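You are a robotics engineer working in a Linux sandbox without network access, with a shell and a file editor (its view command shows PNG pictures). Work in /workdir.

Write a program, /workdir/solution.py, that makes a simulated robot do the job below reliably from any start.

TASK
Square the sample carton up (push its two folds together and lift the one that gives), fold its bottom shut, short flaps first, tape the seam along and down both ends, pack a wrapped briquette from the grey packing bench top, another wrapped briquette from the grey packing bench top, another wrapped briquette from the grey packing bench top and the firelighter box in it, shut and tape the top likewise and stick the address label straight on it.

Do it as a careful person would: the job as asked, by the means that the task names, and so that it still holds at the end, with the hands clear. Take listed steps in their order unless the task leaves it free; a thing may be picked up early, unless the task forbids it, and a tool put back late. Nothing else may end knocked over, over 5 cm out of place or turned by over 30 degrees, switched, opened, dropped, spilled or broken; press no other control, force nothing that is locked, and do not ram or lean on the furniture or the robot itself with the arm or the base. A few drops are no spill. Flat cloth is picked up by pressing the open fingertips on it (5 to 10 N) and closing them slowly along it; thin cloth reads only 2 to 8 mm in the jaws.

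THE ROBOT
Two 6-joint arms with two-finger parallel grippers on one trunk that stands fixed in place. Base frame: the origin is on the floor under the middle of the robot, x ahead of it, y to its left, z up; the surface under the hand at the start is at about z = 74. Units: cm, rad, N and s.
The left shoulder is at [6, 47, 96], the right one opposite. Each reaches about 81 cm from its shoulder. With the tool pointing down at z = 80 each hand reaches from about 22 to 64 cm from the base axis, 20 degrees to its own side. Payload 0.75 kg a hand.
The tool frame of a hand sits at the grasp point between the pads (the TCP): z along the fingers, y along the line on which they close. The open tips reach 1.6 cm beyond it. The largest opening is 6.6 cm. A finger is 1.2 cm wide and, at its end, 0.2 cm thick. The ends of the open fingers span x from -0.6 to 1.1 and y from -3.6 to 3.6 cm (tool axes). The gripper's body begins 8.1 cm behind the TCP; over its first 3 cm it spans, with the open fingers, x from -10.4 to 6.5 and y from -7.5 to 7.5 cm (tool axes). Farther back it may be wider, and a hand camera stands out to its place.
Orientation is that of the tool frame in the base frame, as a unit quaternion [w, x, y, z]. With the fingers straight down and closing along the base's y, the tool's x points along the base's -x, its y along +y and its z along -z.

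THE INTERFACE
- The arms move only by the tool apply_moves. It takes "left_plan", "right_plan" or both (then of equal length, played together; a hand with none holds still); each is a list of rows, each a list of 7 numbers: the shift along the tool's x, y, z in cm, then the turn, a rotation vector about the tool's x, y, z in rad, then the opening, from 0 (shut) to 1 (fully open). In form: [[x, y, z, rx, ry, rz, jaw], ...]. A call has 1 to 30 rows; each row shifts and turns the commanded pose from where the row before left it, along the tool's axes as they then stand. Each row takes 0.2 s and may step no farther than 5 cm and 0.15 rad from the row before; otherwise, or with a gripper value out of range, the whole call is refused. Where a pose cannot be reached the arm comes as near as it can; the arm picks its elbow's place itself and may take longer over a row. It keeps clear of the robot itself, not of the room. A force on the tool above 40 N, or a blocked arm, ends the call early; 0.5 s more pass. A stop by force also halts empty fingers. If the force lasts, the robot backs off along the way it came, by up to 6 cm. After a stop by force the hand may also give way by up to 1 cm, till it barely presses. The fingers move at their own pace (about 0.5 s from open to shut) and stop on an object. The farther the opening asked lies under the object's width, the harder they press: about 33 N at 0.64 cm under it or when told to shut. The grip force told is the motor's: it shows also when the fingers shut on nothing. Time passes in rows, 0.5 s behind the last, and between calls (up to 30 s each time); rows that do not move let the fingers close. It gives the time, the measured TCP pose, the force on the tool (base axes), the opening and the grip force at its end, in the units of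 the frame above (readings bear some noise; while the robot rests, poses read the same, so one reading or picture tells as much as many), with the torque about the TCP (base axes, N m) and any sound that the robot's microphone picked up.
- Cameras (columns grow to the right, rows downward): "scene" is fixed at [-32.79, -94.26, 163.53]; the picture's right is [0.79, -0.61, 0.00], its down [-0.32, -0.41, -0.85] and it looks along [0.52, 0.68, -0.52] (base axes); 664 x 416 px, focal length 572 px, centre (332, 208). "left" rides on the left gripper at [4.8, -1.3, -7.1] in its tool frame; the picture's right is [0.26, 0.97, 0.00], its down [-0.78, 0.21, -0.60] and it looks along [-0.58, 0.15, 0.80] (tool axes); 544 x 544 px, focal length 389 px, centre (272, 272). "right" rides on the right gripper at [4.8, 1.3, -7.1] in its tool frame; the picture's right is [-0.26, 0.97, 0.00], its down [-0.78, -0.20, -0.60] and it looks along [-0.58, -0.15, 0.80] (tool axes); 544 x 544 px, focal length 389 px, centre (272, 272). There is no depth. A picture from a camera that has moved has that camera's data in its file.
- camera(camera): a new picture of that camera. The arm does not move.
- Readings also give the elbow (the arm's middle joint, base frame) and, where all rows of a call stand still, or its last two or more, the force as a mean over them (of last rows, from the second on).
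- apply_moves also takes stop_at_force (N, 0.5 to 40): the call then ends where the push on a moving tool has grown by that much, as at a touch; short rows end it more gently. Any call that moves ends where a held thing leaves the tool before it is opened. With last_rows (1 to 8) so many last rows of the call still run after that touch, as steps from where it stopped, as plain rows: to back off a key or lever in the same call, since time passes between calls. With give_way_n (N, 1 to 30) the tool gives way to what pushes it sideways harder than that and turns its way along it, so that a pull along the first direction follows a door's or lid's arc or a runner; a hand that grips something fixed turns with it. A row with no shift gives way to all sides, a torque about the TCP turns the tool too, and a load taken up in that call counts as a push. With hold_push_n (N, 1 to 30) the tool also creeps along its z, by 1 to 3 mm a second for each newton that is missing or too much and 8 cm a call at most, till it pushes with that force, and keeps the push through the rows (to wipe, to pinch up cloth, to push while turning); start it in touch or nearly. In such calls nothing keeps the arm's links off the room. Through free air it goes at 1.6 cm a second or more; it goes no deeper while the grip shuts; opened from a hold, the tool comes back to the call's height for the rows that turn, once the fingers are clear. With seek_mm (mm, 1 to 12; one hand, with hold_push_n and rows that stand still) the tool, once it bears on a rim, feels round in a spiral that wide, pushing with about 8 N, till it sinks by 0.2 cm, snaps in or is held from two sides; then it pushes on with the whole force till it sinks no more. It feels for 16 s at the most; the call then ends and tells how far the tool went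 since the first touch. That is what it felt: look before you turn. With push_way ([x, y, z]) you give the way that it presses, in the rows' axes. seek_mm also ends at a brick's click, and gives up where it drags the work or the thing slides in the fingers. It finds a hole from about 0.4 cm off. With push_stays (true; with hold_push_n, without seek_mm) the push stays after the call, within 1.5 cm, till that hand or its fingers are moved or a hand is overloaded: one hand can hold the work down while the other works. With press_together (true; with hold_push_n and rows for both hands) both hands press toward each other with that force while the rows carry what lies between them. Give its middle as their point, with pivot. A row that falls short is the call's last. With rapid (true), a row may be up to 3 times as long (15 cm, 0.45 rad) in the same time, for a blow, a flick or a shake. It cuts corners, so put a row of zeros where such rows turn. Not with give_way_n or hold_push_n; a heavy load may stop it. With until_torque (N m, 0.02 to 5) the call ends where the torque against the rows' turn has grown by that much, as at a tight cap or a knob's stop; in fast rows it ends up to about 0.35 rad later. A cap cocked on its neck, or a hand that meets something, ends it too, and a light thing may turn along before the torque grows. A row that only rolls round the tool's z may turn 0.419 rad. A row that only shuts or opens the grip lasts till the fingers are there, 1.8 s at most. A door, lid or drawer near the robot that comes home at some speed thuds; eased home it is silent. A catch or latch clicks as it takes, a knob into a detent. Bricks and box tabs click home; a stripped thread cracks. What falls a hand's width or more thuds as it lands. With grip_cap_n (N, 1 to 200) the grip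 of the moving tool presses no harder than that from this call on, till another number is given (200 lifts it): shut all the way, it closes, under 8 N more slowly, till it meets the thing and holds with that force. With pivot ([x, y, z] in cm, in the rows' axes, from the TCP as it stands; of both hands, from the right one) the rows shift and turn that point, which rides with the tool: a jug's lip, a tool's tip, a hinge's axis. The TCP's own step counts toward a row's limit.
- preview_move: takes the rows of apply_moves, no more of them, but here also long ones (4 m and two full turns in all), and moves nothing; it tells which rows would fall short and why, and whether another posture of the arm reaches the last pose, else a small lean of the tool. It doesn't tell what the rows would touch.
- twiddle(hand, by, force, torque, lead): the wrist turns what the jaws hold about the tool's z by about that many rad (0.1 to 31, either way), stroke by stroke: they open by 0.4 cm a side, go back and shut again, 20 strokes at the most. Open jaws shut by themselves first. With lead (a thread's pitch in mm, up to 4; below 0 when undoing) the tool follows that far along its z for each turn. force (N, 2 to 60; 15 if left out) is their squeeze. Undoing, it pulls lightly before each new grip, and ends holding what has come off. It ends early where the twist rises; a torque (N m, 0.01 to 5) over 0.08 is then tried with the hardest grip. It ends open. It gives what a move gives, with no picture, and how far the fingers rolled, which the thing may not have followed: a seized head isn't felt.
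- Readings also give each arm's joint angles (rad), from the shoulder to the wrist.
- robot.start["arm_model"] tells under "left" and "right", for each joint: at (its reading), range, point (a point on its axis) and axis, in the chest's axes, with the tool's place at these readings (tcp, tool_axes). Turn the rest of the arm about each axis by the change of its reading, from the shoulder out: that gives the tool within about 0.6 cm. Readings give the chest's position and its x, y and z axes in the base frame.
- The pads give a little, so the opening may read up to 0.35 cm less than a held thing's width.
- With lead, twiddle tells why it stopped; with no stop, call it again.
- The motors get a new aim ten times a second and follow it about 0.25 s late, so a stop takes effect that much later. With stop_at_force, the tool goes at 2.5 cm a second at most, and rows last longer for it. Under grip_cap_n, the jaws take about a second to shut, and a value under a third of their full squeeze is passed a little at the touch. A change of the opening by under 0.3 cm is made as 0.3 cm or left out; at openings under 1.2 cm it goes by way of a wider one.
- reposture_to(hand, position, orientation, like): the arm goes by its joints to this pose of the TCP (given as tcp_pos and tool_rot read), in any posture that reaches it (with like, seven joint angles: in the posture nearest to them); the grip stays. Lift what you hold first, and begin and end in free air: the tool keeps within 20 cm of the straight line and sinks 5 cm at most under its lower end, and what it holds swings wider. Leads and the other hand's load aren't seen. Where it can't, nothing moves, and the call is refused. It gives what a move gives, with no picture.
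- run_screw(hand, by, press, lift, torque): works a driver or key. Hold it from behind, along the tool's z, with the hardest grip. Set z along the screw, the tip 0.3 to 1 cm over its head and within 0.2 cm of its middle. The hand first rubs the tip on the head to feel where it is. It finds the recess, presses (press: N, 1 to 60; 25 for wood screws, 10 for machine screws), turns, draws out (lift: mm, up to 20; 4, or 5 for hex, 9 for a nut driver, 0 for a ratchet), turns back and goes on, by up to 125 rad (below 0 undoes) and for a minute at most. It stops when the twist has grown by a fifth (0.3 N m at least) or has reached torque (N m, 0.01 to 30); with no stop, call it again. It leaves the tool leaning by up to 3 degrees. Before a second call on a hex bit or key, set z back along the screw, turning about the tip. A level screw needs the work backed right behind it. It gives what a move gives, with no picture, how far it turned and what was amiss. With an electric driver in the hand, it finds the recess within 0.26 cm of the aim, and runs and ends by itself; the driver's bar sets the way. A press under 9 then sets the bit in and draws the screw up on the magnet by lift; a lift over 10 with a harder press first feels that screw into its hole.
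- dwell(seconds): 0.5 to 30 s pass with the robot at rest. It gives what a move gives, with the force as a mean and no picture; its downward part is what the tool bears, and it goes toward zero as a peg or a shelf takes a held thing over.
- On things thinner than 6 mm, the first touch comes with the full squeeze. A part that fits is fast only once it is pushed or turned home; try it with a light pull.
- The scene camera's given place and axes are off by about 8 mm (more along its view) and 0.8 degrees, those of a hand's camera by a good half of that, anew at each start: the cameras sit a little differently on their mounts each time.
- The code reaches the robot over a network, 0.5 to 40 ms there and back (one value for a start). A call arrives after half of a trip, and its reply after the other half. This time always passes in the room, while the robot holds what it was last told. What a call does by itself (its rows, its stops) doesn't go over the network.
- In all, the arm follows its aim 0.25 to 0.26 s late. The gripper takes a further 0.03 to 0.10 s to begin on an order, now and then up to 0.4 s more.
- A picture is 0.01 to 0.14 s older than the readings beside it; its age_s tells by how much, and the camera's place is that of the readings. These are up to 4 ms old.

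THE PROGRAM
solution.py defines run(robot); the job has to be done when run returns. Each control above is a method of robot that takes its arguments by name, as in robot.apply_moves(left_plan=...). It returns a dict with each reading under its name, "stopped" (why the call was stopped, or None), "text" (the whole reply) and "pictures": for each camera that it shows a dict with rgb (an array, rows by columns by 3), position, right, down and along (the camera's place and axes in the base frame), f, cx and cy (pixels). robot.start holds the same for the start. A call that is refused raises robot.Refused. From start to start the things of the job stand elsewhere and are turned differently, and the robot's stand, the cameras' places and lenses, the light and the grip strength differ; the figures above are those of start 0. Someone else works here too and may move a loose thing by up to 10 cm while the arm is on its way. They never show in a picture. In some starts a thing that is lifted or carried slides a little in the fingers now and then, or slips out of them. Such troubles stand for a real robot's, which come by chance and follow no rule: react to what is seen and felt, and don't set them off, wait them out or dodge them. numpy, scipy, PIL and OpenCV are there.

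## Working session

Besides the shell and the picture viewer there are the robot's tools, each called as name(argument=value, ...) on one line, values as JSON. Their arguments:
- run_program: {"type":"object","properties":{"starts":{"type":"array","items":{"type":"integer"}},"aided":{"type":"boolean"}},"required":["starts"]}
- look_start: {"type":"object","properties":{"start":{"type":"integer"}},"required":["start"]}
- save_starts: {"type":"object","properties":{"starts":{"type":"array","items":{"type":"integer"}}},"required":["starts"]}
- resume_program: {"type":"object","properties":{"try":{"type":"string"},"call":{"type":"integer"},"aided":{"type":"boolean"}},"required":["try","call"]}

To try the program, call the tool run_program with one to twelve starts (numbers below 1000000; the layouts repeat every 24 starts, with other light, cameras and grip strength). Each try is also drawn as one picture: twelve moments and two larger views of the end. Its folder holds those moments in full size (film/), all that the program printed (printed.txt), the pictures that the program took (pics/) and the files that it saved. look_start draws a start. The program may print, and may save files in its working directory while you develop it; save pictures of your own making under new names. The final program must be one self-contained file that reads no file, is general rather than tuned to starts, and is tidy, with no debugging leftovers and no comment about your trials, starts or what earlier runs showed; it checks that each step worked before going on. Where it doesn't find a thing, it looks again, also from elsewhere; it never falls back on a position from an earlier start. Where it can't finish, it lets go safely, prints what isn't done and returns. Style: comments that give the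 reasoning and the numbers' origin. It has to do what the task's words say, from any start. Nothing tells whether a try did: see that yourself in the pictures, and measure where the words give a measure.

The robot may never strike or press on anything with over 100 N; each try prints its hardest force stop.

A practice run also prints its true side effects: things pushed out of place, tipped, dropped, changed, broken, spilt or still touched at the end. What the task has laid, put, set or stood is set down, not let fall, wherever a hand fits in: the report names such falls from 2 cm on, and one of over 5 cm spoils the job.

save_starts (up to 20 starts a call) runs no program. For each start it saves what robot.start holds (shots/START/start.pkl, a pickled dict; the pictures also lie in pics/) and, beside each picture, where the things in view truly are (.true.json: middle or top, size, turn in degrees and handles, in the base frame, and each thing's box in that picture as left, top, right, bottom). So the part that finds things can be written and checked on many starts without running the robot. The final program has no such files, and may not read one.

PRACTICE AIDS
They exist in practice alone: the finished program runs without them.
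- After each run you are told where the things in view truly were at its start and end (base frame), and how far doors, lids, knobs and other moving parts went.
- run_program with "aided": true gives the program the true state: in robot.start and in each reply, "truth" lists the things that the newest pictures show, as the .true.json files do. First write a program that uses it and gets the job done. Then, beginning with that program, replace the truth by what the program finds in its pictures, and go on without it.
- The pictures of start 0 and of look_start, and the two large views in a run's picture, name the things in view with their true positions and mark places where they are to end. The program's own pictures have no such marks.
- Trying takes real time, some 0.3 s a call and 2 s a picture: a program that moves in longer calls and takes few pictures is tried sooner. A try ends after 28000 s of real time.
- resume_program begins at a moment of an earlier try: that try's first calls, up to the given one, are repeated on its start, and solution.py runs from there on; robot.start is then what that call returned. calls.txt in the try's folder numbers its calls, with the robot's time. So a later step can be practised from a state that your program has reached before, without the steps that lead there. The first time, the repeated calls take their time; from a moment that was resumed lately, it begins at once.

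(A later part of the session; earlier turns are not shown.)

View /workdir/tmp/a.png

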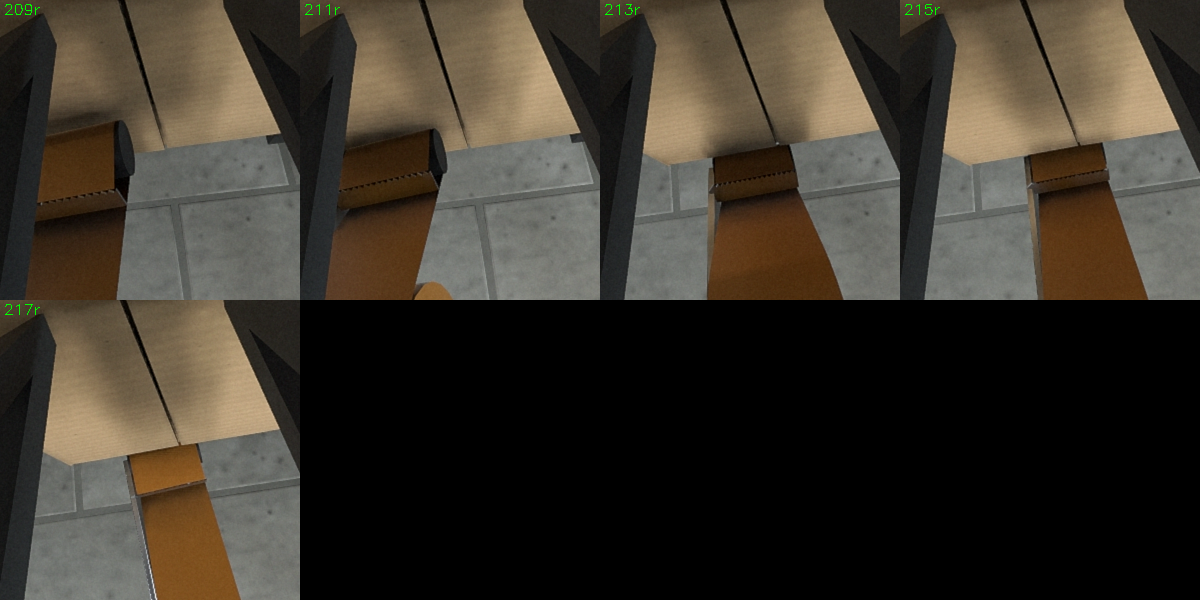

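```bash
cd /workdir; ls; wc -l src2/* exp/*; cat src2/a_geom.py src2/b_arm.py
```

```text
build.py
calfit.py
calfit2.py
d2.py
dev.py
dry.py
exp
go
mk.py
mont.py
pics
py
runs
servo.py
shots
show.py
solution.py
src
src2
start0
tmp
  127 src2/a_geom.py
  169 src2/b_arm.py
  232 src2/c_bot.py
   56 src2/d_things.py
   65 src2/z_dev.py
    7 exp/c.py
   23 exp/cal.py
   12 exp/f1.py
   15 exp/f2.py
   14 exp/f3.py
   15 exp/f4.py
   13 exp/g1.py
   14 exp/grip.py
   13 exp/gun.py
   21 exp/r1.py
   12 exp/s3.py
   13 exp/s4.py
   10 exp/s5.py
   19 exp/sq.py
   20 exp/sq2.py
   20 exp/t1.py
    8 exp/t2.py
   14 exp/t3.py
   15 exp/t4.py
   98 exp/w.py
 1025 total
import copy
import itertools
import math
import re

import cv2
import numpy as np
from scipy.interpolate import interp1d
from scipy.ndimage import map_coordinates
from scipy.optimize import least_squares
from scipy.spatial.transform import Rotation

# ----------------------------------------------------------------------------------------------
# Geometry. Lengths are in cm; angles are in rad unless a function says degrees.
# ----------------------------------------------------------------------------------------------

X, Y, Z = np.eye(3)
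HANDS = ("left", "right")
OTHER = {"left": "right", "right": "left"}
BENCH = 74.0  # height of the bench top, from the task


class Trouble(Exception):
    """A step cannot be done, or its check failed."""


def vec(*values):
    return np.array(values, float)


def norm(v):
    return np.linalg.norm(v, axis=-1)


def unit(v):
    v = np.asarray(v, float)
    return v / np.linalg.norm(v, axis=-1, keepdims=True)


def cos(degrees):
    return np.cos(np.radians(degrees))


def sin(degrees):
    return np.sin(np.radians(degrees))


def heading(degrees):
    return vec(cos(degrees), sin(degrees), 0)


def bearing(v):
    """Direction of v on the bench, in degrees."""
    return math.degrees(math.atan2(v[1], v[0]))


def rot(v):
    return cv2.Rodrigues(np.asarray(v, float))[0]


def about(axis, degrees):
    return rot(axis * math.radians(degrees))


def rotvec(R):
    return Rotation.from_matrix(R).as_rotvec()


def axes(z, x=None, y=None):
    """The rotation with this z axis whose x (or y) axis is nearest to the one given."""
    z = unit(z)
    y = np.cross(z, x) if y is None else np.asarray(y, float)
    y = unit(y - z * (y @ z))
    return np.column_stack([np.cross(y, z), y, z])


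class Pose:
    """A frame: origin p and axes R. pose @ thing takes a pose or points to the outer frame."""

    def __init__(self, p=(0, 0, 0), R=np.eye(3)):
        self.p, self.R = np.array(p, float), np.array(R, float)
        self.x, self.y, self.z = self.R.T

    def __matmul__(self, thing):
        if isinstance(thing, Pose):
            return Pose(self.p + self.R @ thing.p, self.R @ thing.R)
        return self.p + np.asarray(thing, float) @ self.R.T

    def __add__(self, shift):
        return Pose(self.p + shift, self.R)

    def __sub__(self, shift):
        return Pose(self.p - shift, self.R)

    def inv(self):
        return Pose(-self.p @ self.R, self.R.T)

    def back(self, distance):
        return self + -distance * self.z

    def turned(self, R, centre):
        return Pose(centre + R @ (self.p - centre), R @ self.R)


def flat(p, degrees, z=BENCH):
    """An upright frame at height z whose x axis has the given bearing."""
    return Pose((p[0], p[1], z), about(Z, degrees))


def placed(R, local, point):
    """The pose with axes R whose own point `local` lies at `point`."""
    return Pose(point - R @ local, R)


def block(frame, low, high):
    """A box, as (pose of its middle, half sizes), from two opposite corners in a frame."""
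    low, high = np.array(low, float), np.array(high, float)
    return Pose(frame @ ((low + high) / 2), frame.R), np.abs(high - low) / 2


def box_distance(points, boxes):
    """Signed distance from each point to the nearest of the boxes."""
    nearest = np.full(points.shape[:-1], 99.0)
    for frame, half in boxes:
        d = np.abs((points - frame.p) @ frame.R) - half
        nearest = np.minimum(nearest, norm(np.maximum(d, 0)) + np.minimum(d.max(-1), 0))
    return nearest


# ----------------------------------------------------------------------------------------------
# One arm: kinematics, joint errors and a hull of spheres
# ----------------------------------------------------------------------------------------------

# Link lengths, the elbow's offset angle and the joint ranges are those of
# robot.start["arm_model"]. Its third joint is fixed, which leaves six.
UPPER_ARM, FOREARM, HAND, ELBOW_OFFSET = 30.585, 30.0, 19.97, 0.1959
JOINT_LOW = vec(-3.054, -1.815, 0.035, -3.054, -1.832, -3.054)
JOINT_HIGH = vec(3.054, 1.2217, 3.106, 3.054, 2.199, 3.054)
OPEN = 6.6  # widest opening of the jaws

# The servos stop short by a dead band and sag under the arm's weight. Both were fitted to the
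# difference between commanded and read joint angles in free air, and are added to each command.
DEAD_BAND = np.radians([0.12, 0.53, 0.42, 0.18, 0.18, 0.15])
SAG_PER_NM = np.radians([0, 0.15, 0.13, 0.5, 0.3, 0])
# Under a push they give way like springs (fitted to the torque readings). A hand presses with a
# chosen force, and stays in place, when its command lies that much beyond what it touches.
GIVE_PER_NM = np.radians([0.8, 0.2, 0.25, 0.9, 0.45, 5.0])

# Spheres (x, y, z, radius) round the gripper in the tool frame, measured in pictures that one
# hand took of the other. A finger's y counts outward from its pad.
FINGER = vec((.25, .1, 1.15, .5), (.2, .5, -.3, .9), (.9, 1.2, -2.3, 1), (-.8, 1.2, -2.3, 1),
             (1.8, 1.55, -4.5, 1.2), (-1.7, 1.55, -4.5, 1.2))
BODY = vec(*[(0, y, -8.4, 1.8) for y in (-6.2, -3.7, -1.2, 1.2, 3.7, 6.2)],  # rail
           *[(x, y, z, 1.9) for x, z in ((-10, -11), (-7.6, -11.9)) for y in (-.8, .8)],  # mount
           (-5, 0, -12, 1.6), (-1.2, 0, -11.3, 3), (0, 0, -15.5, 3.8), (0, 0, -20, 3.6))  # motors
TOOL_IN_WRIST = np.column_stack([-Z, Y, X])


def spin(axis, angles):
    """Rotations about a coordinate axis (0, 1 or 2), one for each angle."""
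    i, j = (axis + 1) % 3, (axis + 2) % 3
    R = np.zeros((len(angles), 3, 3))
    R[:, axis, axis] = 1
    R[:, i, i] = R[:, j, j] = np.cos(angles)
    R[:, j, i] = np.sin(angles)
    R[:, i, j] = -R[:, j, i]
    return R


class Arm:
    """Joint angles are always the motors' readings; poses are true ones, as far as calibrated."""

    def __init__(self, hand):
        self.hand = hand
        self.side = 1.0 if hand == "left" else -1.0
        self.sign = vec(-self.side, 1, 1, -self.side, 1, -self.side)  # the left arm is mirrored
        self.shoulder = vec(6, 47 * self.side, 96)
        self.offset = np.zeros(6)  # true joint angles less the readings
        self.shift = np.zeros(3)  # true place of the shoulder less the given one
        self.camera = None  # pose in the tool frame
        self.q = None  # where the arm was last sent
        self.gap = OPEN  # the opening last asked for
        self.load = np.zeros((0, 4))  # spheres round what the hand holds, in the tool frame
        self.push = np.zeros(6)  # the force (N) and torque (N cm) it was last told to exert
        self.sent = None  # the pose the robot has as its command
        self.trend = np.zeros(6)  # each joint's last direction, for the dead band

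    def chain(self, Q, true=True):
        """TCP, tool axes, joint centres (shoulder, elbow, wrist) and joint axes for rows of Q."""
        a = (np.atleast_2d(Q) + self.offset * true) * self.sign
        shoulder = np.tile(self.shoulder + self.shift * true, (len(a), 1))
        waist = spin(2, a[:, 0])
        elbow = shoulder + UPPER_ARM * (waist @ spin(1, a[:, 1] + ELBOW_OFFSET))[:, :, 2]
        fore = waist @ spin(1, a[:, 1] + a[:, 2] - np.pi / 2) @ spin(0, a[:, 3])
        wrist = elbow + FOREARM * fore[:, :, 0]
        R = fore @ spin(1, a[:, 4]) @ spin(0, a[:, 5]) @ TOOL_IN_WRIST
        joint_axes = np.stack([waist[:, :, 2], waist[:, :, 1], waist[:, :, 1], fore[:, :, 0],
                               fore[:, :, 1], R[:, :, 2]], 1) * self.sign[:, None]
        return wrist + HAND * R[:, :, 2], R, (shoulder, elbow, wrist), joint_axes

    def tool(self, q=None, true=True):
        p, R = self.chain(self.q if q is None else q, true)[:2]
        return Pose(p[0], R[0])

    def sag(self, q, push=np.zeros(6)):
        """How far each joint gives under a push and the links' weights (kg, of a ViperX 300)."""
        p, R, centres, joint_axes = self.chain(q, False)
        (s, e, w), z = [c[0] for c in centres], R[0, :, 2]
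        joints, torque = np.array([s, s, e, w, w, w]), np.zeros(6)
        links = ((.79, s + .68 * (e - s)), (.32, e + .35 * (w - e)), (.41, e + .84 * (w - e)),
                 (.115, w + 4.7 * z), (.6, w + 11 * z))
        for n, (mass, centre) in enumerate(links, 2):
            torque[:n] += mass * .0981 * np.cross(centre - joints[:n], joint_axes[0, :n])[:, 2]
        pushing = ((np.cross(p - joints, push[:3]) + push[3:]) * joint_axes[0]).sum(1) / 100
        return SAG_PER_NM * torque - GIVE_PER_NM * pushing

    def solve(self, P, R, roll=None, flip=1):
        """Joint angles along the tool places P and axes R, without a jump of the wrist.

        The forearm's roll goes on from `roll`, else `flip` picks one of the two wrist postures.
        Where the wrist is nearly straight the roll follows only in part: an exact answer
        would spin it round for the sake of a degree.
        """
        z = R[:, :, 2]
        for _ in range(2):
            w = P - HAND * z - self.shoulder - self.shift
            d = np.clip(norm(w), 1, UPPER_ARM + FOREARM - 1e-6)
            slope = np.arctan2(np.hypot(w[:, 0], w[:, 1]), w[:, 2])
            upper = slope - np.arccos((UPPER_ARM**2 + d * d - FOREARM**2) / (2 * UPPER_ARM * d))
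            lower = slope + np.arccos((FOREARM**2 + d * d - UPPER_ARM**2) / (2 * FOREARM * d))
            waist = np.arctan2(w[:, 1], w[:, 0])
            fore = spin(2, waist) @ spin(1, lower - np.pi / 2)
            M = fore.transpose(0, 2, 1) @ R @ TOOL_IN_WRIST.T
            exact = np.arctan2(flip * M[:, 1, 0], -flip * M[:, 2, 0])
            now = exact[0] if roll is None else (roll + self.offset[3]) * self.sign[3]
            rolls = np.zeros(len(P))
            for i, bent in enumerate(1 - M[:, 0, 0] ** 2):
                now += ((exact[i] - now + np.pi / 2) % np.pi - np.pi / 2) * min(1, bent / .12**2)
                rolls[i] = now
            pitch = np.arctan2(M[:, 1, 0] * np.sin(rolls) - M[:, 2, 0] * np.cos(rolls), M[:, 0, 0])
            wrist = spin(0, rolls) @ spin(1, pitch)
            z = (fore @ wrist)[:, :, 0]
        rest = wrist.transpose(0, 2, 1) @ M
        twist = np.unwrap(np.arctan2(rest[:, 2, 1] - rest[:, 1, 2], rest[:, 1, 1] + rest[:, 2, 2]))
        upper -= ELBOW_OFFSET
        angles = np.column_stack([waist, upper, lower - upper, rolls, pitch, twist])
        return angles * self.sign - self.offset

    def spheres(self, Q, gap):
        """Centres (rows of Q, spheres, 3) and radii: the fingers, the body, the arm, the load."""
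        p, R, (shoulder, elbow, wrist), _ = self.chain(Q)
        lens = vec((5.2, -1.4 * self.side, -8, 1.3))
        parts = np.vstack([FINGER, FINGER * vec(1, -1, 1, 1), BODY, lens, self.load])
        local = np.tile(parts[:, :3], (len(p), 1, 1))
        local[:, :FINGERS, 1] += np.reshape(gap, (-1, 1)) / 2 * np.sign(parts[:FINGERS, 1])
        centres = p[:, None] + local @ R.transpose(0, 2, 1)
        links = [elbow + t * (wrist - elbow) for t in (0, .2, .4, .55, .7, .85)]
        links += [shoulder + t * (elbow - shoulder) for t in (.6, .8)]
        n = len(parts) - len(self.load)
        return (np.concatenate([centres[:, :n], np.stack(links, 1), centres[:, n:]], 1),
                np.r_[parts[:n, 3], np.full(len(links), 3.4), parts[n:, 3]])


FINGERS = 2 * len(FINGER)  # so many of an arm's spheres are the fingers'


def joint_room(Q):
    """Least angle left to a joint's end. The elbow's is 0.3 rad short of the stretched arm."""
    low = JOINT_LOW.copy()
    low[2] = ELBOW_OFFSET + 0.3
    return np.minimum(Q - low, JOINT_HIGH - Q).min()


class Aim:
    """A point of a hand's way: its pose, its opening (None: as before) and the force it exerts."""

    def __init__(self, pose, gap=None, force=(0, 0, 0), at=(0, 0, 0)):
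        self.pose, self.gap = pose, gap
        self.push = np.r_[force, np.cross(pose.R @ at, force)]


def interpolate(ways, step, turn):
    """Cut lists of aims, one for each hand and played together, into rows: P, R, gaps, pushes."""
    count = max(len(way) for way in ways.values())
    ways = {hand: way + way[-1:] * (count - len(way)) for hand, way in ways.items()}
    rows = {hand: [(a.pose.p, a.pose.R, a.gap, a.push)] for hand, (a, *_) in ways.items()}
    for k in range(1, count):
        legs = {hand: (b.pose.p - a.pose.p, rotvec(a.pose.R.T @ b.pose.R), b.push - a.push)
                for hand, way in ways.items() for a, b in [way[k - 1:k + 1]]}
        n = max(1, *(math.ceil(max(norm(d) / step, norm(v) / turn, norm(f[:3]) / 3))
                     for d, v, f in legs.values()))
        for hand, (d, v, f) in legs.items():
            a, b = ways[hand][k - 1:k + 1]
            rows[hand] += [(a.pose.p + d * t, a.pose.R @ rot(v * t), b.gap, a.push + f * t)
                           for t in np.arange(1, n + 1) / n]
    return {hand: [np.array(column) for column in zip(*rows[hand])] for hand in ways}
```

```bash
cd /workdir; cat src2/c_bot.py src2/d_things.py src2/z_dev.py
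```

```text
# ----------------------------------------------------------------------------------------------
# Both arms: checked moves among the known things
# ----------------------------------------------------------------------------------------------

# The robot's own plate (front edge and top triangulated from hand pictures), the arms' feet on
# it, and the camera pole.
ROBOT_BODY = [block(Pose(), (-30, -62, 70), (17.7, 62, 83.6)),
              block(Pose(), (-2, 39, 83), (14, 55, 93)), block(Pose(), (-2, -55, 83), (14, -39, 93)),
              block(Pose(), (1, 42, 93), (11, 52, 101)), block(Pose(), (1, -52, 93), (11, -42, 101)),
              block(Pose(), (-30, -8, 83), (-6, 8, 170))]


class Mover:
    def __init__(self, robot):
        self.robot, self.reply = robot, robot.start
        self.arms = {hand: Arm(hand) for hand in HANDS}
        self.world = {"bench": [block(Pose(), (0, -150, 0), (150, 150, BENCH))], "robot": ROBOT_BODY}
        self.heard = ""  # the sounds of the last move
        self.random = np.random.default_rng(0)

    # -- readings

    def joints(self, hand):
        return np.delete(np.array(self.reply[hand + "_joint angles"], float), 2)

    def where(self, hand):
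        return self.arms[hand].tool(self.joints(hand))

    def aim(self, hand):
        return self.arms[hand].tool()

    def opening(self, hand):
        return self.reply[hand + "_finger_gap"]

    # -- commands

    def settle(self, hand, q=None, push=np.zeros(6)):
        """Send the arm to q (or where it is) by an absolute command, so that its aim is known."""
        arm = self.arms[hand]
        q = self.joints(hand) if q is None else q
        command = q - arm.sag(q, push)
        pose = arm.tool(command, true=False)
        x, y, z, w = Rotation.from_matrix(pose.R).as_quat()
        self.reply = self.robot.reposture_to(hand=hand, position=pose.p.tolist(),
                                             orientation=[w, x, y, z],
                                             like=np.insert(command, 2, 0).tolist())
        arm.q, arm.push, arm.sent, arm.trend = q, push, pose, np.zeros(6)

    def play(self, paths, rest=0):
        """Run {hand: (joint rows, gaps, pushes)} and then `rest` still rows."""
        first, count = 0, max(len(path[0]) for path in paths.values()) + rest
        self.heard = ""
        while first < count:
            plans = {}
            for hand, (Q, gaps, pushes) in paths.items():
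                arm, rows = self.arms[hand], []
                for i in np.minimum(np.arange(first, min(first + 30, count)), len(Q) - 1):
                    arm.trend = np.clip(arm.trend + (Q[i] - arm.q) / .003, -1, 1)
                    arm.q, arm.gap, arm.push = Q[i], float(gaps[i]), pushes[i]
                    command = arm.q - arm.sag(arm.q, arm.push) + DEAD_BAND * arm.trend
                    pose = arm.tool(command, true=False)
                    row, arm.sent = arm.sent.inv() @ pose, pose
                    rows.append([*row.p.tolist(), *rotvec(row.R).tolist(), arm.gap / OPEN])
                plans[hand + "_plan"] = rows
            self.reply = self.robot.apply_moves(**plans)
            self.heard += str(self.reply.get("heard", ""))
            if self.reply["stopped"]:
                for hand in paths:  # after a stop the robot's aim is where the arm stands
                    arm = self.arms[hand]
                    arm.q, arm.push = self.joints(hand), np.zeros(6)
                    arm.sent = arm.tool(arm.q - arm.sag(arm.q), true=False)
                raise Trouble(self.reply["stopped"])
            # The robot gives up on a row that rolls a nearly straight wrist. Going there by the
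            # joints gets past it.
            short = [re.search(r"\d+", str(note)) for key, note in self.reply.items()
                     if "out of reach" in key]
            first += int(short[0].group()) + 1 if short else 30
            for hand, (Q, _, pushes) in paths.items() if short else ():
                i = min(first, len(Q)) - 1
                self.settle(hand, Q[i], pushes[i])

    def aims(self, hand, way):
        """A way may be a pose, an aim or a list of them; a gap holds till the next is given."""
        gap, full = self.arms[hand].gap, []
        for point in way if isinstance(way, list) else [way]:
            point = copy.copy(point) if isinstance(point, Aim) else Aim(point)
            gap = point.gap = gap if point.gap is None else point.gap
            full.append(point)
        return full

    def go(self, step=2.0, turn=0.1, rest=0, **ways):
        """Move in straight lines through the given aims, `step` cm and `turn` rad a row."""
        for hand, way in ways.items():
            ways[hand] = self.aims(hand, self.aim(hand)) + self.aims(hand, way)
            ways[hand][0].push = self.arms[hand].push
        paths, cuts = {}, 1
        for hand, (P, R, gaps, pushes) in interpolate(ways, step, turn).items():
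            Q = self.arms[hand].solve(P, R, self.arms[hand].q[3])
            if joint_room(Q[1:]) < -0.2 or np.any((Q[1:] > JOINT_HIGH) | (Q[1:] < JOINT_LOW)):
                raise Trouble(f"the {hand} arm cannot reach along its way")
            paths[hand] = Q, gaps, pushes
            cuts = np.maximum(cuts, np.ceil(np.abs(np.diff(Q, axis=0)).max(1) / .2))
        times = np.r_[0, np.cumsum(cuts)]  # no joint is to turn by more than 0.2 rad in a row
        self.play({hand: [interp1d(times, column, axis=0)(np.arange(1, times[-1] + 1))
                          for column in path] for hand, path in paths.items()}, rest)

    def grip(self, hand, gap):
        arm = self.arms[hand]
        self.play({hand: ([arm.q], [gap], [arm.push])}, rest=3)
        return self.opening(hand)

    # -- planning

    def hull(self, hand, Q=None, gaps=None):
        arm = self.arms[hand]
        gaps = self.opening(hand) if gaps is None or len(arm.load) else gaps
        return arm.spheres(arm.q if Q is None else Q, gaps)

    def clearance(self, hull, other=None, touch=(), ignore=()):
        """For each row, the room round an arm. Fingers and load may meet the things in `touch`."""
        centres, radii = hull
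        room = np.full(len(centres), 99.0)
        for name, boxes in self.world.items():
            if name not in ignore:
                part = slice(FINGERS, FINGERS + len(BODY) + 9) if name in touch else slice(None)
                room = np.minimum(room, (box_distance(centres[:, part], boxes) - radii[part]).min(1))
        if other is not None:
            apart = norm(centres[:, :, None] - other[0][:, None]) - radii[:, None] - other[1]
            room = np.minimum(room, apart.min((1, 2)) - 1)  # the robot keeps about 1 cm itself
        return room

    def rate(self, ways, touch=(), ignore=(), beat=-99.0):
        """Least room (cm) along ways that are played together, and the postures to begin in.

        A joint's room counts as 1 cm for each 0.05 rad. Of equally good postures the one nearer
        to the present one wins. Ways that cannot `beat` a given room are not looked at in full.
        """
        rows = interpolate({hand: self.aims(hand, way) for hand, way in ways.items()}, 2.5, .2)
        room, paths = 99.0, {}
        for hand, (P, R, *_) in rows.items():
            arm = self.arms[hand]
            both = [arm.solve(P, R, flip=flip) for flip in (1, -1)]
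            paths[hand] = max(both, key=lambda Q: min(joint_room(Q), .2) - .003 * norm(Q[0] - arm.q))
            room = min(room, 20 * joint_room(paths[hand]))
        other = None
        for hand, Q in paths.items():
            if room > beat:
                hull = self.hull(hand, Q, rows[hand][2])
                room, other = min(room, self.clearance(hull, other, touch, ignore).min()), hull
        return room, {hand: Q[0] for hand, Q in paths.items()}

    def choose(self, what, options, make, enough=1.5, need=0.2, **kinds):
        """The first option whose ways, make(*option), have enough room, or else the roomiest."""
        best = (-99.0,)
        for option in options:
            ways = make(*option)
            room, starts = self.rate(ways, beat=best[0], **kinds)
            if room > best[0]:
                best = room, option, ways, starts
            if room >= enough:
                break
        if best[0] < need:
            raise Trouble(f"there is no room to {what}")
        return best[1:]

    def route(self, hand, goal, gap, margin):
        """Postures from here to the goal, joined by clear straight lines in joint space."""
        start, other = self.arms[hand].q, self.hull(OTHER[hand])
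        ends = np.array([start, goal])
        tight = self.clearance(self.hull(hand, ends, gap), other) - .15

        def clear(a, b):
            Q = np.linspace(a, b, int(norm((b - a) * vec(55, 55, 45, 18, 25, 14)) / 2) + 2)
            # The robot is given poses, so it cannot be told to roll a straight wrist.
            if np.abs(Q[:, 4]).min() < .15 and abs(b[3] - a[3]) > abs(b[4] - a[4]) + .05:
                return False
            # Near its ends a route need only be as clear as they are.
            need = np.minimum(margin, (tight + 4 * norm(Q[:, None] - ends)).min(1))
            return bool((self.clearance(self.hull(hand, Q, gap), other) >= need).all())

        if clear(start, goal):
            return [start, goal]
        trees = [[start]], [[goal]]  # each entry is a route from that tree's root
        for n in range(500):
            # Detours begin small and lean upward (shoulder back), where the free air is.
            spread = min(1, .15 + n / 100)
            via = start + self.random.uniform() * (goal - start)
            via += spread * self.random.normal((0, -.4, -.2, 0, 0, 0), (.4, .35, .4, .8, .7, .8))
            via = np.clip(via, JOINT_LOW + vec(1.2, .5, .5, .1, .1, .1), JOINT_HIGH - .1)
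            joined = []
            for tree in trees:
                for branch in sorted(tree, key=lambda b: norm(b[-1] - via) + .2 * len(b))[:2]:
                    if clear(branch[-1], via):
                        tree.append(branch + [via])
                        joined.append(branch)
                        break
            if len(joined) == 2:
                points, k = joined[0] + [via] + joined[1][::-1], 1
                while k < len(points) - 1:
                    if clear(points[k - 1], points[k + 1]):
                        del points[k]
                    else:
                        k += 1
                return points
        raise Trouble(f"the {hand} arm finds no clear way")

    def travel(self, hand, goal, gap=None, margin=2.5, pace=1.0):
        """Go through free air to a posture, easing in and out so that the arm does not swing."""
        arm = self.arms[hand]
        gap = arm.gap if gap is None else gap
        points, rows = self.route(hand, goal, max(gap, self.opening(hand)), margin), []
            P, R = arm.chain(np.linspace(a, b, 21))[:2]
            turn = Rotation.from_matrix(R[:-1].transpose(0, 2, 1) @ R[1:]).magnitude().max()
            n = max(20 * norm(np.diff(P, axis=0)).max() / 4, 20 * turn / .125,
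                    np.abs(b - a).max() / .15)  # within a row's 5 cm and 0.15 rad
            steps = np.r_[.4, np.ones(math.ceil(max(n / pace - .8, 0))), .4]
            rows += [a + (b - a) * t for t in np.cumsum(steps) / steps.sum()]
        self.play({hand: (rows, [gap] * len(rows), np.zeros((len(rows), 6)))})
        if np.abs(self.joints(hand) - goal).max() > .05:
            self.settle(hand, goal)

    def begin(self, ways, starts, **how):
        """Bring the hands to the first poses of their ways."""
        def room(hand):
            mine, other = self.hull(hand, starts[hand]), self.hull(OTHER[hand])
            return self.clearance(mine, other, ignore=self.world)[0]

        for hand in sorted(ways, key=room, reverse=True):
            self.travel(hand, starts[hand], self.aims(hand, ways[hand])[0].gap, **how)


# ----------------------------------------------------------------------------------------------
# The things of the job. Their sizes were measured in calibrated hand pictures.
# ----------------------------------------------------------------------------------------------

LENGTH, WIDTH, BOARD = 22.0, 15.0, 0.3  # the carton's inside, and its card
LONG_HINGE, SHORT_HINGE = 5.1, 4.7  # from the middle of the walls to the flaps' creases
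FLAP = 7.55
BOTTOM, TOP = -1, 1


class Carton:
    """x runs along the seams, z toward the top, from the middle. Walls 0 and 2 are the long ones.

    As the flat carton lies, wall 0 is on the bench and x points to the left fold.
    """

    def __init__(self, pose, skew):
        self.pose, self.skew = pose, skew  # skew: degrees between the walls at the two folds
        self.flaps = {end: np.zeros(4) for end in (BOTTOM, TOP)}  # degrees inward

    def wall(self, i):
        """The frame in the middle of a wall's inner face (y inward), and its half sizes."""
        a, b = LENGTH / 2 * X, WIDTH / 2 * heading(180 - self.skew)
        middle, along = ((-b, a), (a, b), (b, -a), (-a, -b))[i]
        frame = self.pose @ Pose(middle, axes(Z, x=along))
        return frame, norm(along), SHORT_HINGE if i % 2 else LONG_HINGE

    def flap(self, end, i, degrees=None):
        """The frame on a flap's crease: z out along the flap, y to its inner side."""
        frame, _, hinge = self.wall(i)
        a = self.flaps[end][i] if degrees is None else degrees
        return frame @ Pose(end * hinge * Z, axes((0, sin(a), end * cos(a)), x=end * X))

    def panels(self):
        boxes = []
        for i in range(4):
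            frame, half, hinge = self.wall(i)
            boxes.append(block(frame, (-half, -BOARD, -hinge), (half, 0, hinge)))
            boxes += [block(self.flap(end, i), (BOARD - half, -BOARD, 0), (half - BOARD, 0, FLAP))
                      for end in (BOTTOM, TOP)]
        return boxes


def gun_boxes(gun):
    return [block(gun, (-6, -1.2, -2), (8, 1.2, 2)), block(gun, (7.8, -3, -2.9), (18.6, 7.8, 2.9)),
            block(gun, (17, -4.9, -2.9), (24.3, 2, 2.6))]


def feeder_boxes(feeder):
    return [block(feeder, (-5.9, -6, 0), (5.9, 6, 7.5)), block(feeder, (-8.4, -3.8, 7.2), (0, 3.8, 7.6))]


def leaflet_boxes(foot):
    return [block(foot @ Pose(R=about(Y, 28)), (0, -21, 0), (3, 21, 30.5))]


# ---- development hooks (never part of the final file)
import pickle, time, copy
np.set_printoptions(precision=2, suppress=True, linewidth=170)
def plain(o):
    if isinstance(o,Pose): return ('Pose',o.p,o.R)
    if type(o).__name__ in globals() and hasattr(o,'__dict__') and type(o).__module__==Pose.__module__: return ('Obj',type(o).__name__,plain(o.__dict__))
    if isinstance(o,dict): return {k:plain(v) for k,v in o.items()}
    if isinstance(o,(list,tuple)): return type(o)(plain(v) for v in o)
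    return copy.deepcopy(o)
def unplain(o):
    if isinstance(o,tuple) and len(o)==3 and isinstance(o[0],str):
        if o[0]=='Pose': return Pose(o[1],o[2])
        if o[0]=='Obj':
            x=object.__new__(globals()[o[1]]);x.__dict__.update(unplain(o[2]));return x
    if isinstance(o,dict): return {k:unplain(v) for k,v in o.items()}
    if isinstance(o,(list,tuple)): return type(o)(unplain(v) for v in o)
    return o
class Spy:
    def __init__(s,robot):
        s._r=robot;s.start=robot.start;s.Refused=robot.Refused;s.n=0;s.log=[];s.pics=[];s.states={};s.job=None;s.truth={};s.verbose=True
        s.take(robot.start)
    def take(s,r):
        s.fresh={}
        for t in r.get('truth') or []: s.fresh.setdefault(t['name'].replace('sample carton ',''),t)
        s.truth.update(s.fresh)
    def __getattr__(s,name):
        def call(**kw):
            r=getattr(s._r,name)(**kw);s.n+=1;j=s.job
            s.states[s.n]=plain({k:v for k,v in j.__dict__.items() if k not in('robot','reply','views','shots')})
            if name=='camera':
                pic=dict(r['pictures'][kw['camera']]);s.take(r)
                pic.update(cam=kw['camera'],n=s.n,truth=r.get('truth'),read={k:v for k,v in j.reply.items() if k not in('pictures','truth','text','arm_model')});s.pics.append(pic)
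            else:
                s.log.append((s.n,name,{k:v for k,v in r.items() if k not in('pictures','truth','text')}))
                extra={k:v for k,v in r.items() if not k.startswith(('left_','right_','chest')) and k not in('t','text','truth','pictures','stopped') and 'allow' not in k and 'stop' not in k}
                for h in HANDS:
                    if h+'_plan' in kw and (s.verbose or r['stopped'] or extra):
                        a=j.arms[h];m=a.tool(np.delete(r[h+'_joint angles'],2));c=a.tool()
                        print(f'#{s.n} {h[0]}',c.p.round(1),'d',(m.p-c.p).round(1),'r%.1f'%np.degrees(norm(rotvec(m.R.T@c.R))),'F',np.round(r[h+'_ft_force']),'g',r[h+'_finger_gap'],(r['stopped'] or '')[:90],extra or '')
                if name=='reposture_to' and s.n>2: print(f'#{s.n} reposture',kw['hand'],np.array(j.reply[kw['hand']+'_joint angles'])-kw['like'])
            return r
        return call
def angles(j,*cams):
    s=j.robot;T={}
    for c in cams: s.camera(camera=c);T.update(s.fresh)
    if not cams: T=s.fresh
    s.last=T
    d={''.join(w[0] for w in k.split()[:2]):t['now'] for k,t in T.items() if 'now' in t}
    w=d.pop('bw',None);w=None if w is None else round(180-w,1);w=d.pop('lw',w);w=d.pop('rw',w)
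    print('   #%d wall'%s.n,w,' '.join(f'{k}={v:.0f}' for k,v in sorted(d.items(),key=lambda kv:kv[0][::-1])),*[(t.get('centre',t.get('top')),t.get('yaw'),t.get('tilt')) for k,t in T.items() if k in('sample carton',)])
STATE=None
def run(robot):
    spy=Spy(robot);j=spy.job=globals().get('Job',Mover)(spy)
    try:
        if STATE:
            spy.n=STATE[0];j.__dict__.update(unplain(STATE[1]))
            for a in j.arms.values(): a.__dict__.setdefault('push',np.zeros(6))
            if 'left_tcp_pos' not in j.reply: j.reply=spy.dwell(seconds=.5)
        main(j)
    finally: pickle.dump(dict(log=spy.log,pics=spy.pics,states=spy.states),open('log.pkl','wb'))
def usecal(j,st=18):
    C={18:(([.12,.1,-.3,.07,.72,2.3],[.14,.03,-.18]),([.39,.06,.18,-1.08,-.07,1.4],[.13,-.1,-.18]))}[st]
    for h,c in zip(HANDS,C): j.arms[h].offset=np.radians(c[0]);j.arms[h].shift=vec(*c[1])
```

```bash
cd /workdir; cat exp/w.py; cat go mk.py dry.py d2.py show.py
```

```text
TIP=vec(-.3,0,1.6)
def lean(d,tau): return axes(d*sin(tau)-Z*cos(tau),x=-d*cos(tau)-Z*sin(tau))
def tip(p,d,tau): return placed(lean(d,tau),TIP,p)
GUN=flat((27,43.6),10,76.9)
def world18(j):
    usecal(j)
    for h in HANDS: j.settle(h)
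    j.world.update(gun=gun_boxes(GUN),feeder=feeder_boxes(flat((47.1,-14.5),0)),leaflet=leaflet_boxes(flat((59.7,14),0)),
        goods=[block(flat((27,y),0),(-6,-1.9,0),(6,1.9,3.8)) for y in(-11.5,-18.9,-26.3)],walls=[block(Pose(),(-50,70,0),(100,90,200)),block(Pose(),(80,-100,0),(100,90,200))])
NAMES=('front','left','back','right')
def truecarton(T,old=None):
    sk=[T[k]['now'] if k!='back wall' else 180-T[k]['now'] for k in('left wall','right wall','back wall') if k in T]
    C=Carton(Pose(),np.mean(sk) if sk else old.skew if old else 90);A=[];B=[];DA=[];DB=[]
    for i,k in enumerate(NAMES):
        f=C.wall(i)[0];w=T.get(k+' wall' if i else 'sample carton')
        if w: A.append(f.p-.15*f.y);B.append(w['centre'])
        if w and i: DA.append(-Z);DB.append(w['axis'])
        for e,n in((BOTTOM,'bottom'),(TOP,'top')):
            t=T.get(f'{k} {n} flap');C.flaps[e][i]=t['now'] if t else old.flaps[e][i] if old else 0
            if t: g=C.flap(e,i);A+=[g.p-.15*f.y,g.p-.15*f.y+3.8*g.z];B+=[t['pivot'],t['centre']];DA.append(-g.x);DB.append(t['axis'])
    A=np.array(A);B=np.array(B,float)
    R=Rotation.align_vectors(np.vstack([B-B.mean(0),5*np.array(DB)]),np.vstack([A-A.mean(0),5*np.array(DA)]))[0].as_matrix()
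    C.pose=Pose(B.mean(0)-R@A.mean(0),R);return C
def tcarton(j):
    C=j.carton=truecarton(j.robot.last,getattr(j,'carton',None));j.world['carton']=C.panels()
    print('   carton',C.pose.p,'x %.1f'%bearing(C.pose.x),'z',C.pose.z,round(C.skew,1),*[C.flaps[e].round() for e in(-1,1)]);return C
CAMP={'left':vec(4.8,-1.3,-7.1),'right':vec(4.8,1.3,-7.1)}
CAMA={'left':unit([-.58,.15,.8]),'right':unit([-.58,-.15,.8])}
def viewpose(h,eye,at,up=Z):
    a=unit(CAMA[h]+vec(-.15,0,-.1));F0=axes(a,x=X);F1=axes(np.array(at,float)-eye,x=-np.array(up,float));R=F1@F0.T
    return Pose(np.array(eye,float)-R@CAMP[h],R)
def goto(j,h,pose,gap=None,**kw):
    room,st=j.rate({h:[pose]},**kw)
    if room<0.5: print('  room',h,round(room,1))
    j.travel(h,st[h],gap)
def peek(j,h,eye,at,up=Z):
    goto(j,h,viewpose(h,vec(*eye),at,up));angles(j,h)
def dwell(j,s): j.reply=j.robot.dwell(seconds=s)
GU=5.
HOLD=Pose((GU,0,0),axes(-Z,x=-X))   # tool in gun frame
ROLLER=vec(23.1,-3.7,0)
def takegun(j,h='left',gun=GUN):
    g=gun@HOLD
    goto(j,h,g+Z*7,5.5);j.go(**{h:g},step=1);print('gap',j.grip(h,0))
    j.world.pop('gun',None)
def why(j,ways,touch=(),ignore=()):
    rows=interpolate({h:j.aims(h,w) for h,w in ways.items()},2.5,.2);H={}
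    for h,(P,R,g,_) in rows.items():
        a=j.arms[h];both=[a.solve(P,R,flip=f) for f in(1,-1)];Q=max(both,key=joint_room)
        low=JOINT_LOW.copy();low[2]=ELBOW_OFFSET+.3;m=np.minimum(Q-low,JOINT_HIGH-Q);k=np.unravel_index(m.argmin(),m.shape)
        out=f'{h} n={len(Q)} joint{k[1]} row{k[0]} {20*m.min():.1f};';c,r=H[h]=j.hull(h,Q,g)
        for n,b in j.world.items():
            if n in ignore: continue
            d=box_distance(c,b)-r
            if n in touch: d[:,:FINGERS]=99;d[:,FINGERS+len(BODY)+9:]=99
            k=np.unravel_index(d.argmin(),d.shape)
            if d.min()<2: out+=f' {n} row{k[0]} s{k[1]} {d.min():.1f};'
        print(out)
    if len(H)==2:
        (c,r),(c2,r2)=H['left'],H['right'];d=norm(c[:,:,None]-c2[:,None])-r[:,None]-r2-1;k=np.unravel_index(d.argmin(),d.shape);print('apart',[int(v) for v in k],d.min().round(1))
def wallhold(C,s,phi,gam,off=(0,0),out=0):
    # tool in the carton's frame on the wall at s*x; phi: where the mount side points (deg about x from carton z)
    up=about(X,phi)@Z;d=-s*X
    R=axes(d*cos(gam)-up*sin(gam),x=-up)
    return placed(R,vec(-.3 if gam>0 else .8,0,1.6),vec(s*(11.3+out),*off))
def poke(p,d,tau,roll):
    # closed fingers leaning tau from the vertical, pointing along d; ball of the tip at p
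    return placed(lean(d,tau)@about(Z,roll),vec(.25,0,1.15),p)
def foldway(C,end,i,angs,r,t0,t1,roll,side=0,gap=0):
    d=C.wall(i)[0].y
    return [Aim(poke(C.flap(end,i,a)@vec(side,-.8,r),d,t0+(t1-t0)*np.clip(a/135,0,1),roll),gap) for a in angs]
def see(j): angles(j,'left','right','scene');return tcarton(j)
def poke2(p,z,roll): return placed(axes(z,x=-Z+1e-3*X)@about(Z,roll),vec(.25,0,1.15),p)
def pinchpose(C,i,sg,inw,up,end=-1):
    f=C.wall(i)[0];n=f.y;R=axes(-Z,y=sg*n)@about(Y,-11)
    return placed(R,vec(.25,0,1.6),f.p+Z*(4.7+up)+n*inw-unit(R[:,0]*vec(1,1,0))*1.6)
def longways(C,angs,tl,out,rl,rr,F=0,end=-1,ids=(2,0)):
    W={}
    for h,i,s,roll in(('left',ids[0],1,rl),('right',ids[1],-1,rr)):
        n=C.wall(i)[0].y;z=unit(-Z*cos(tl)-s*C.pose.x*sin(tl)+n*np.tan(np.radians(out)))
        W[h]=[Aim(poke2(C.flap(end,i,a)@vec(0,-.8,5.8)+s*C.pose.x*(a>60),z,roll),0,C.flap(end,i,a).y*F*np.clip(a/20,0,1)) for a in angs]
    return W
def gunaim(c,tilt,d=Y,F=(0,0,0)):
    z=np.cross(d,Z);R=about(-z,tilt)@axes(z,x=Z);loc=HOLD.inv()@ROLLER
    return Aim(placed(R,loc,np.array(c,float)),0,np.array(F,float),loc)
def gunload():
    S=[(u,0,0,2.3) for u in(-4,-1,2)]+[(13.3+2.6*cos(a),2.4+2.6*sin(a),0,3.6) for a in range(0,360,60)]+[(u,v,w,1.4) for u,v in((23,-3.6),(21,-1.5),(19.5,-3)) for w in(-1.6,1.6)]
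    S=vec(*S);S[:,:3]=HOLD.inv()@S[:,:3];return S
def inhand(j,h='left'):
    # true pose of the gun in the tool frame
    t=j.robot.truth.get('red tape gun')
    if not t or not j.robot.verbose: return HOLD.inv()
    T=j.where(h).inv();a,b=T@t['handles'][0],T@t['centre'];N=HOLD.inv()
    R=Rotation.align_vectors([b-a],[N.R@vec(9.34,1.7,0)])[0].as_matrix();G=Pose(a,R@N.R)
    print('   inhand rot',np.degrees(rotvec(R)).round(1),'roller',G@ROLLER,'world',j.where(h)@(G@ROLLER));return G
def gunaim2(G,c,tilt,d,F=(0,0,0)):
    w=-np.cross(d,Z);R=about(w,tilt)@axes(w,x=-Z);T=placed(R,ROLLER,c)@G.inv()
    a=Aim(T,0,np.array(F,float),G@ROLLER);a.push+=Aim(T,0,3.5*Z,G@vec(11.5,1,0)).push;return a
#!/bin/bash
# go exp.py RUN CALL
python3 mk.py exp/w.py "$@" && ./py dry.py "${@: -2}" 2>&1 | tail -${T:-25}
import sys,pickle,glob,os
# mk.py [final] exp/x.py [run[:start] call]
a=sys.argv[1:];files=[x for x in a if x.endswith('.py')];rest=[x for x in a if not x.endswith('.py') and x!='final']
src=sorted(glob.glob('/workdir/src2/*.py'))
if 'final' in a: src=[s for s in src if 'z_dev' not in s]
t=''.join(open(f).read() for f in src)+''.join('\n'+open(f).read() for f in files)
if rest:
    r=rest[0].split(':');d=glob.glob(f'/workdir/runs/{int(r[0]):03d}_start{r[1] if len(r)>1 else "*"}')[0]
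    st=pickle.load(open(d+'/log.pkl','rb'))['states'][int(rest[1])]
    t+=f'\nSTATE=pickle.loads({pickle.dumps((int(rest[1]),st))!r})\n'
open('/workdir/solution.py','w').write(t)
# dry.py RUN CALL : run solution.py against an ideal robot that shows the truth as of that call
import sys,runpy,pickle,glob,os,numpy as np
r=sys.argv[1].split(':');L=pickle.load(open(glob.glob(f'/workdir/runs/{int(r[0]):03d}_start{r[1] if len(r)>1 else "*"}')[0]+'/log.pkl','rb'));N=int(sys.argv[2])
G={'__name__':'sol'};exec(compile(open('/workdir/solution.py').read(),'solution.py','exec'),G);os.chdir('/workdir/tmp')
spy=[]
old=G['Spy'].__init__
def init(s,r): old(s,r);s.verbose=False;spy.append(s)
G['Spy'].__init__=init
oa=G['angles']
def ang(j,*c):
    T={}
    for k in c: j.robot.camera(camera=k);T.update(j.robot.fresh)
    j.robot.last=T
G['angles']=ang
class R:
    class Refused(Exception): pass
    start=[x[2] for x in L['log'] if x[0]<=N][-1]
    def camera(s,camera):
        p=[p for p in L['pics'] if p['n']<=N and p['cam']==camera][-1];return dict(pictures={camera:p},truth=p['truth'])
    def any(s,**kw):
        j=spy[0].job;o=dict(s.start);o['stopped']=None
        for h,a in j.arms.items():
            o[h+'_joint angles']=np.insert(a.q,2,0);o[h+'_finger_gap']=a.gap
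            for row in kw.get(h+'_plan',[]): assert np.linalg.norm(row[:3])<=5 and np.linalg.norm(row[3:6])<=.15,row
        return o
    apply_moves=dwell=reposture_to=any
G['run'](R());print('dry ok',spy[0].n)
import glob,pickle,sys,json
from PIL import Image,ImageDraw
for _f in sorted(glob.glob('/workdir/src2/*.py'))+['/workdir/exp/w.py']: exec(compile(open(_f).read(),_f,'exec'))
def load(run,st='*'):
    return pickle.load(open(glob.glob(f'/workdir/runs/{int(run):03d}_start{st}')[0]+'/log.pkl','rb'))
def sheet(ims,cols,name='a.png',scale=1.,labels=None):
    ims=[cv2.resize(np.ascontiguousarray(i),None,fx=scale,fy=scale,interpolation=cv2.INTER_AREA if scale<1 else cv2.INTER_CUBIC) for i in ims]
    h=max(i.shape[0] for i in ims);w=max(i.shape[1] for i in ims);S=np.zeros((h*-(-len(ims)//cols),w*cols,3),np.uint8)
    for k,i in enumerate(ims):
        if i.ndim==2: i=np.dstack([i]*3)
        if labels: cv2.putText(i,str(labels[k]),(3,14),0,.5,(0,255,0),1)
        S[k//cols*h:k//cols*h+i.shape[0],k%cols*w:k%cols*w+i.shape[1]]=i
    Image.fromarray(S).save('/workdir/tmp/'+name)
class Fake:
    class Refused(Exception): pass
def jobat(run,call,st='*'):
    L=load(run,st);r=Fake();r.start=[x[2] for x in L['log'] if x[0]<=call][-1]
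    j=object.__new__(globals().get('Job',Mover));Mover.__init__(j,r);j.__dict__.update(unplain(L['states'][call]));return j
import sys
from dev import *
# show.py run[:start] cam cols scale [call numbers]
a=sys.argv[1].split(':');L=load(int(a[0]),'start'+a[1] if len(a)>1 else '');cams=sys.argv[2];crop=None;sel=sys.argv[5:]
if sel and sel[0].startswith('c='): crop=list(map(int,sel[0][2:].split(',')));sel=sel[1:]
def ok(n): return not sel or any((int(s.split('-')[0])<=n<=int(s.split('-')[-1])) for s in sel)
P=[p for p in L['pics'] if p['cam'][0] in cams and ok(p['n'])]
sheet([p['rgb'] if not crop else p['rgb'][crop[1]:crop[3],crop[0]:crop[2]] for p in P],int(sys.argv[3]),'a.png',float(sys.argv[4]),['%d%s'%(p['n'],p['cam'][0]) for p in P])
```

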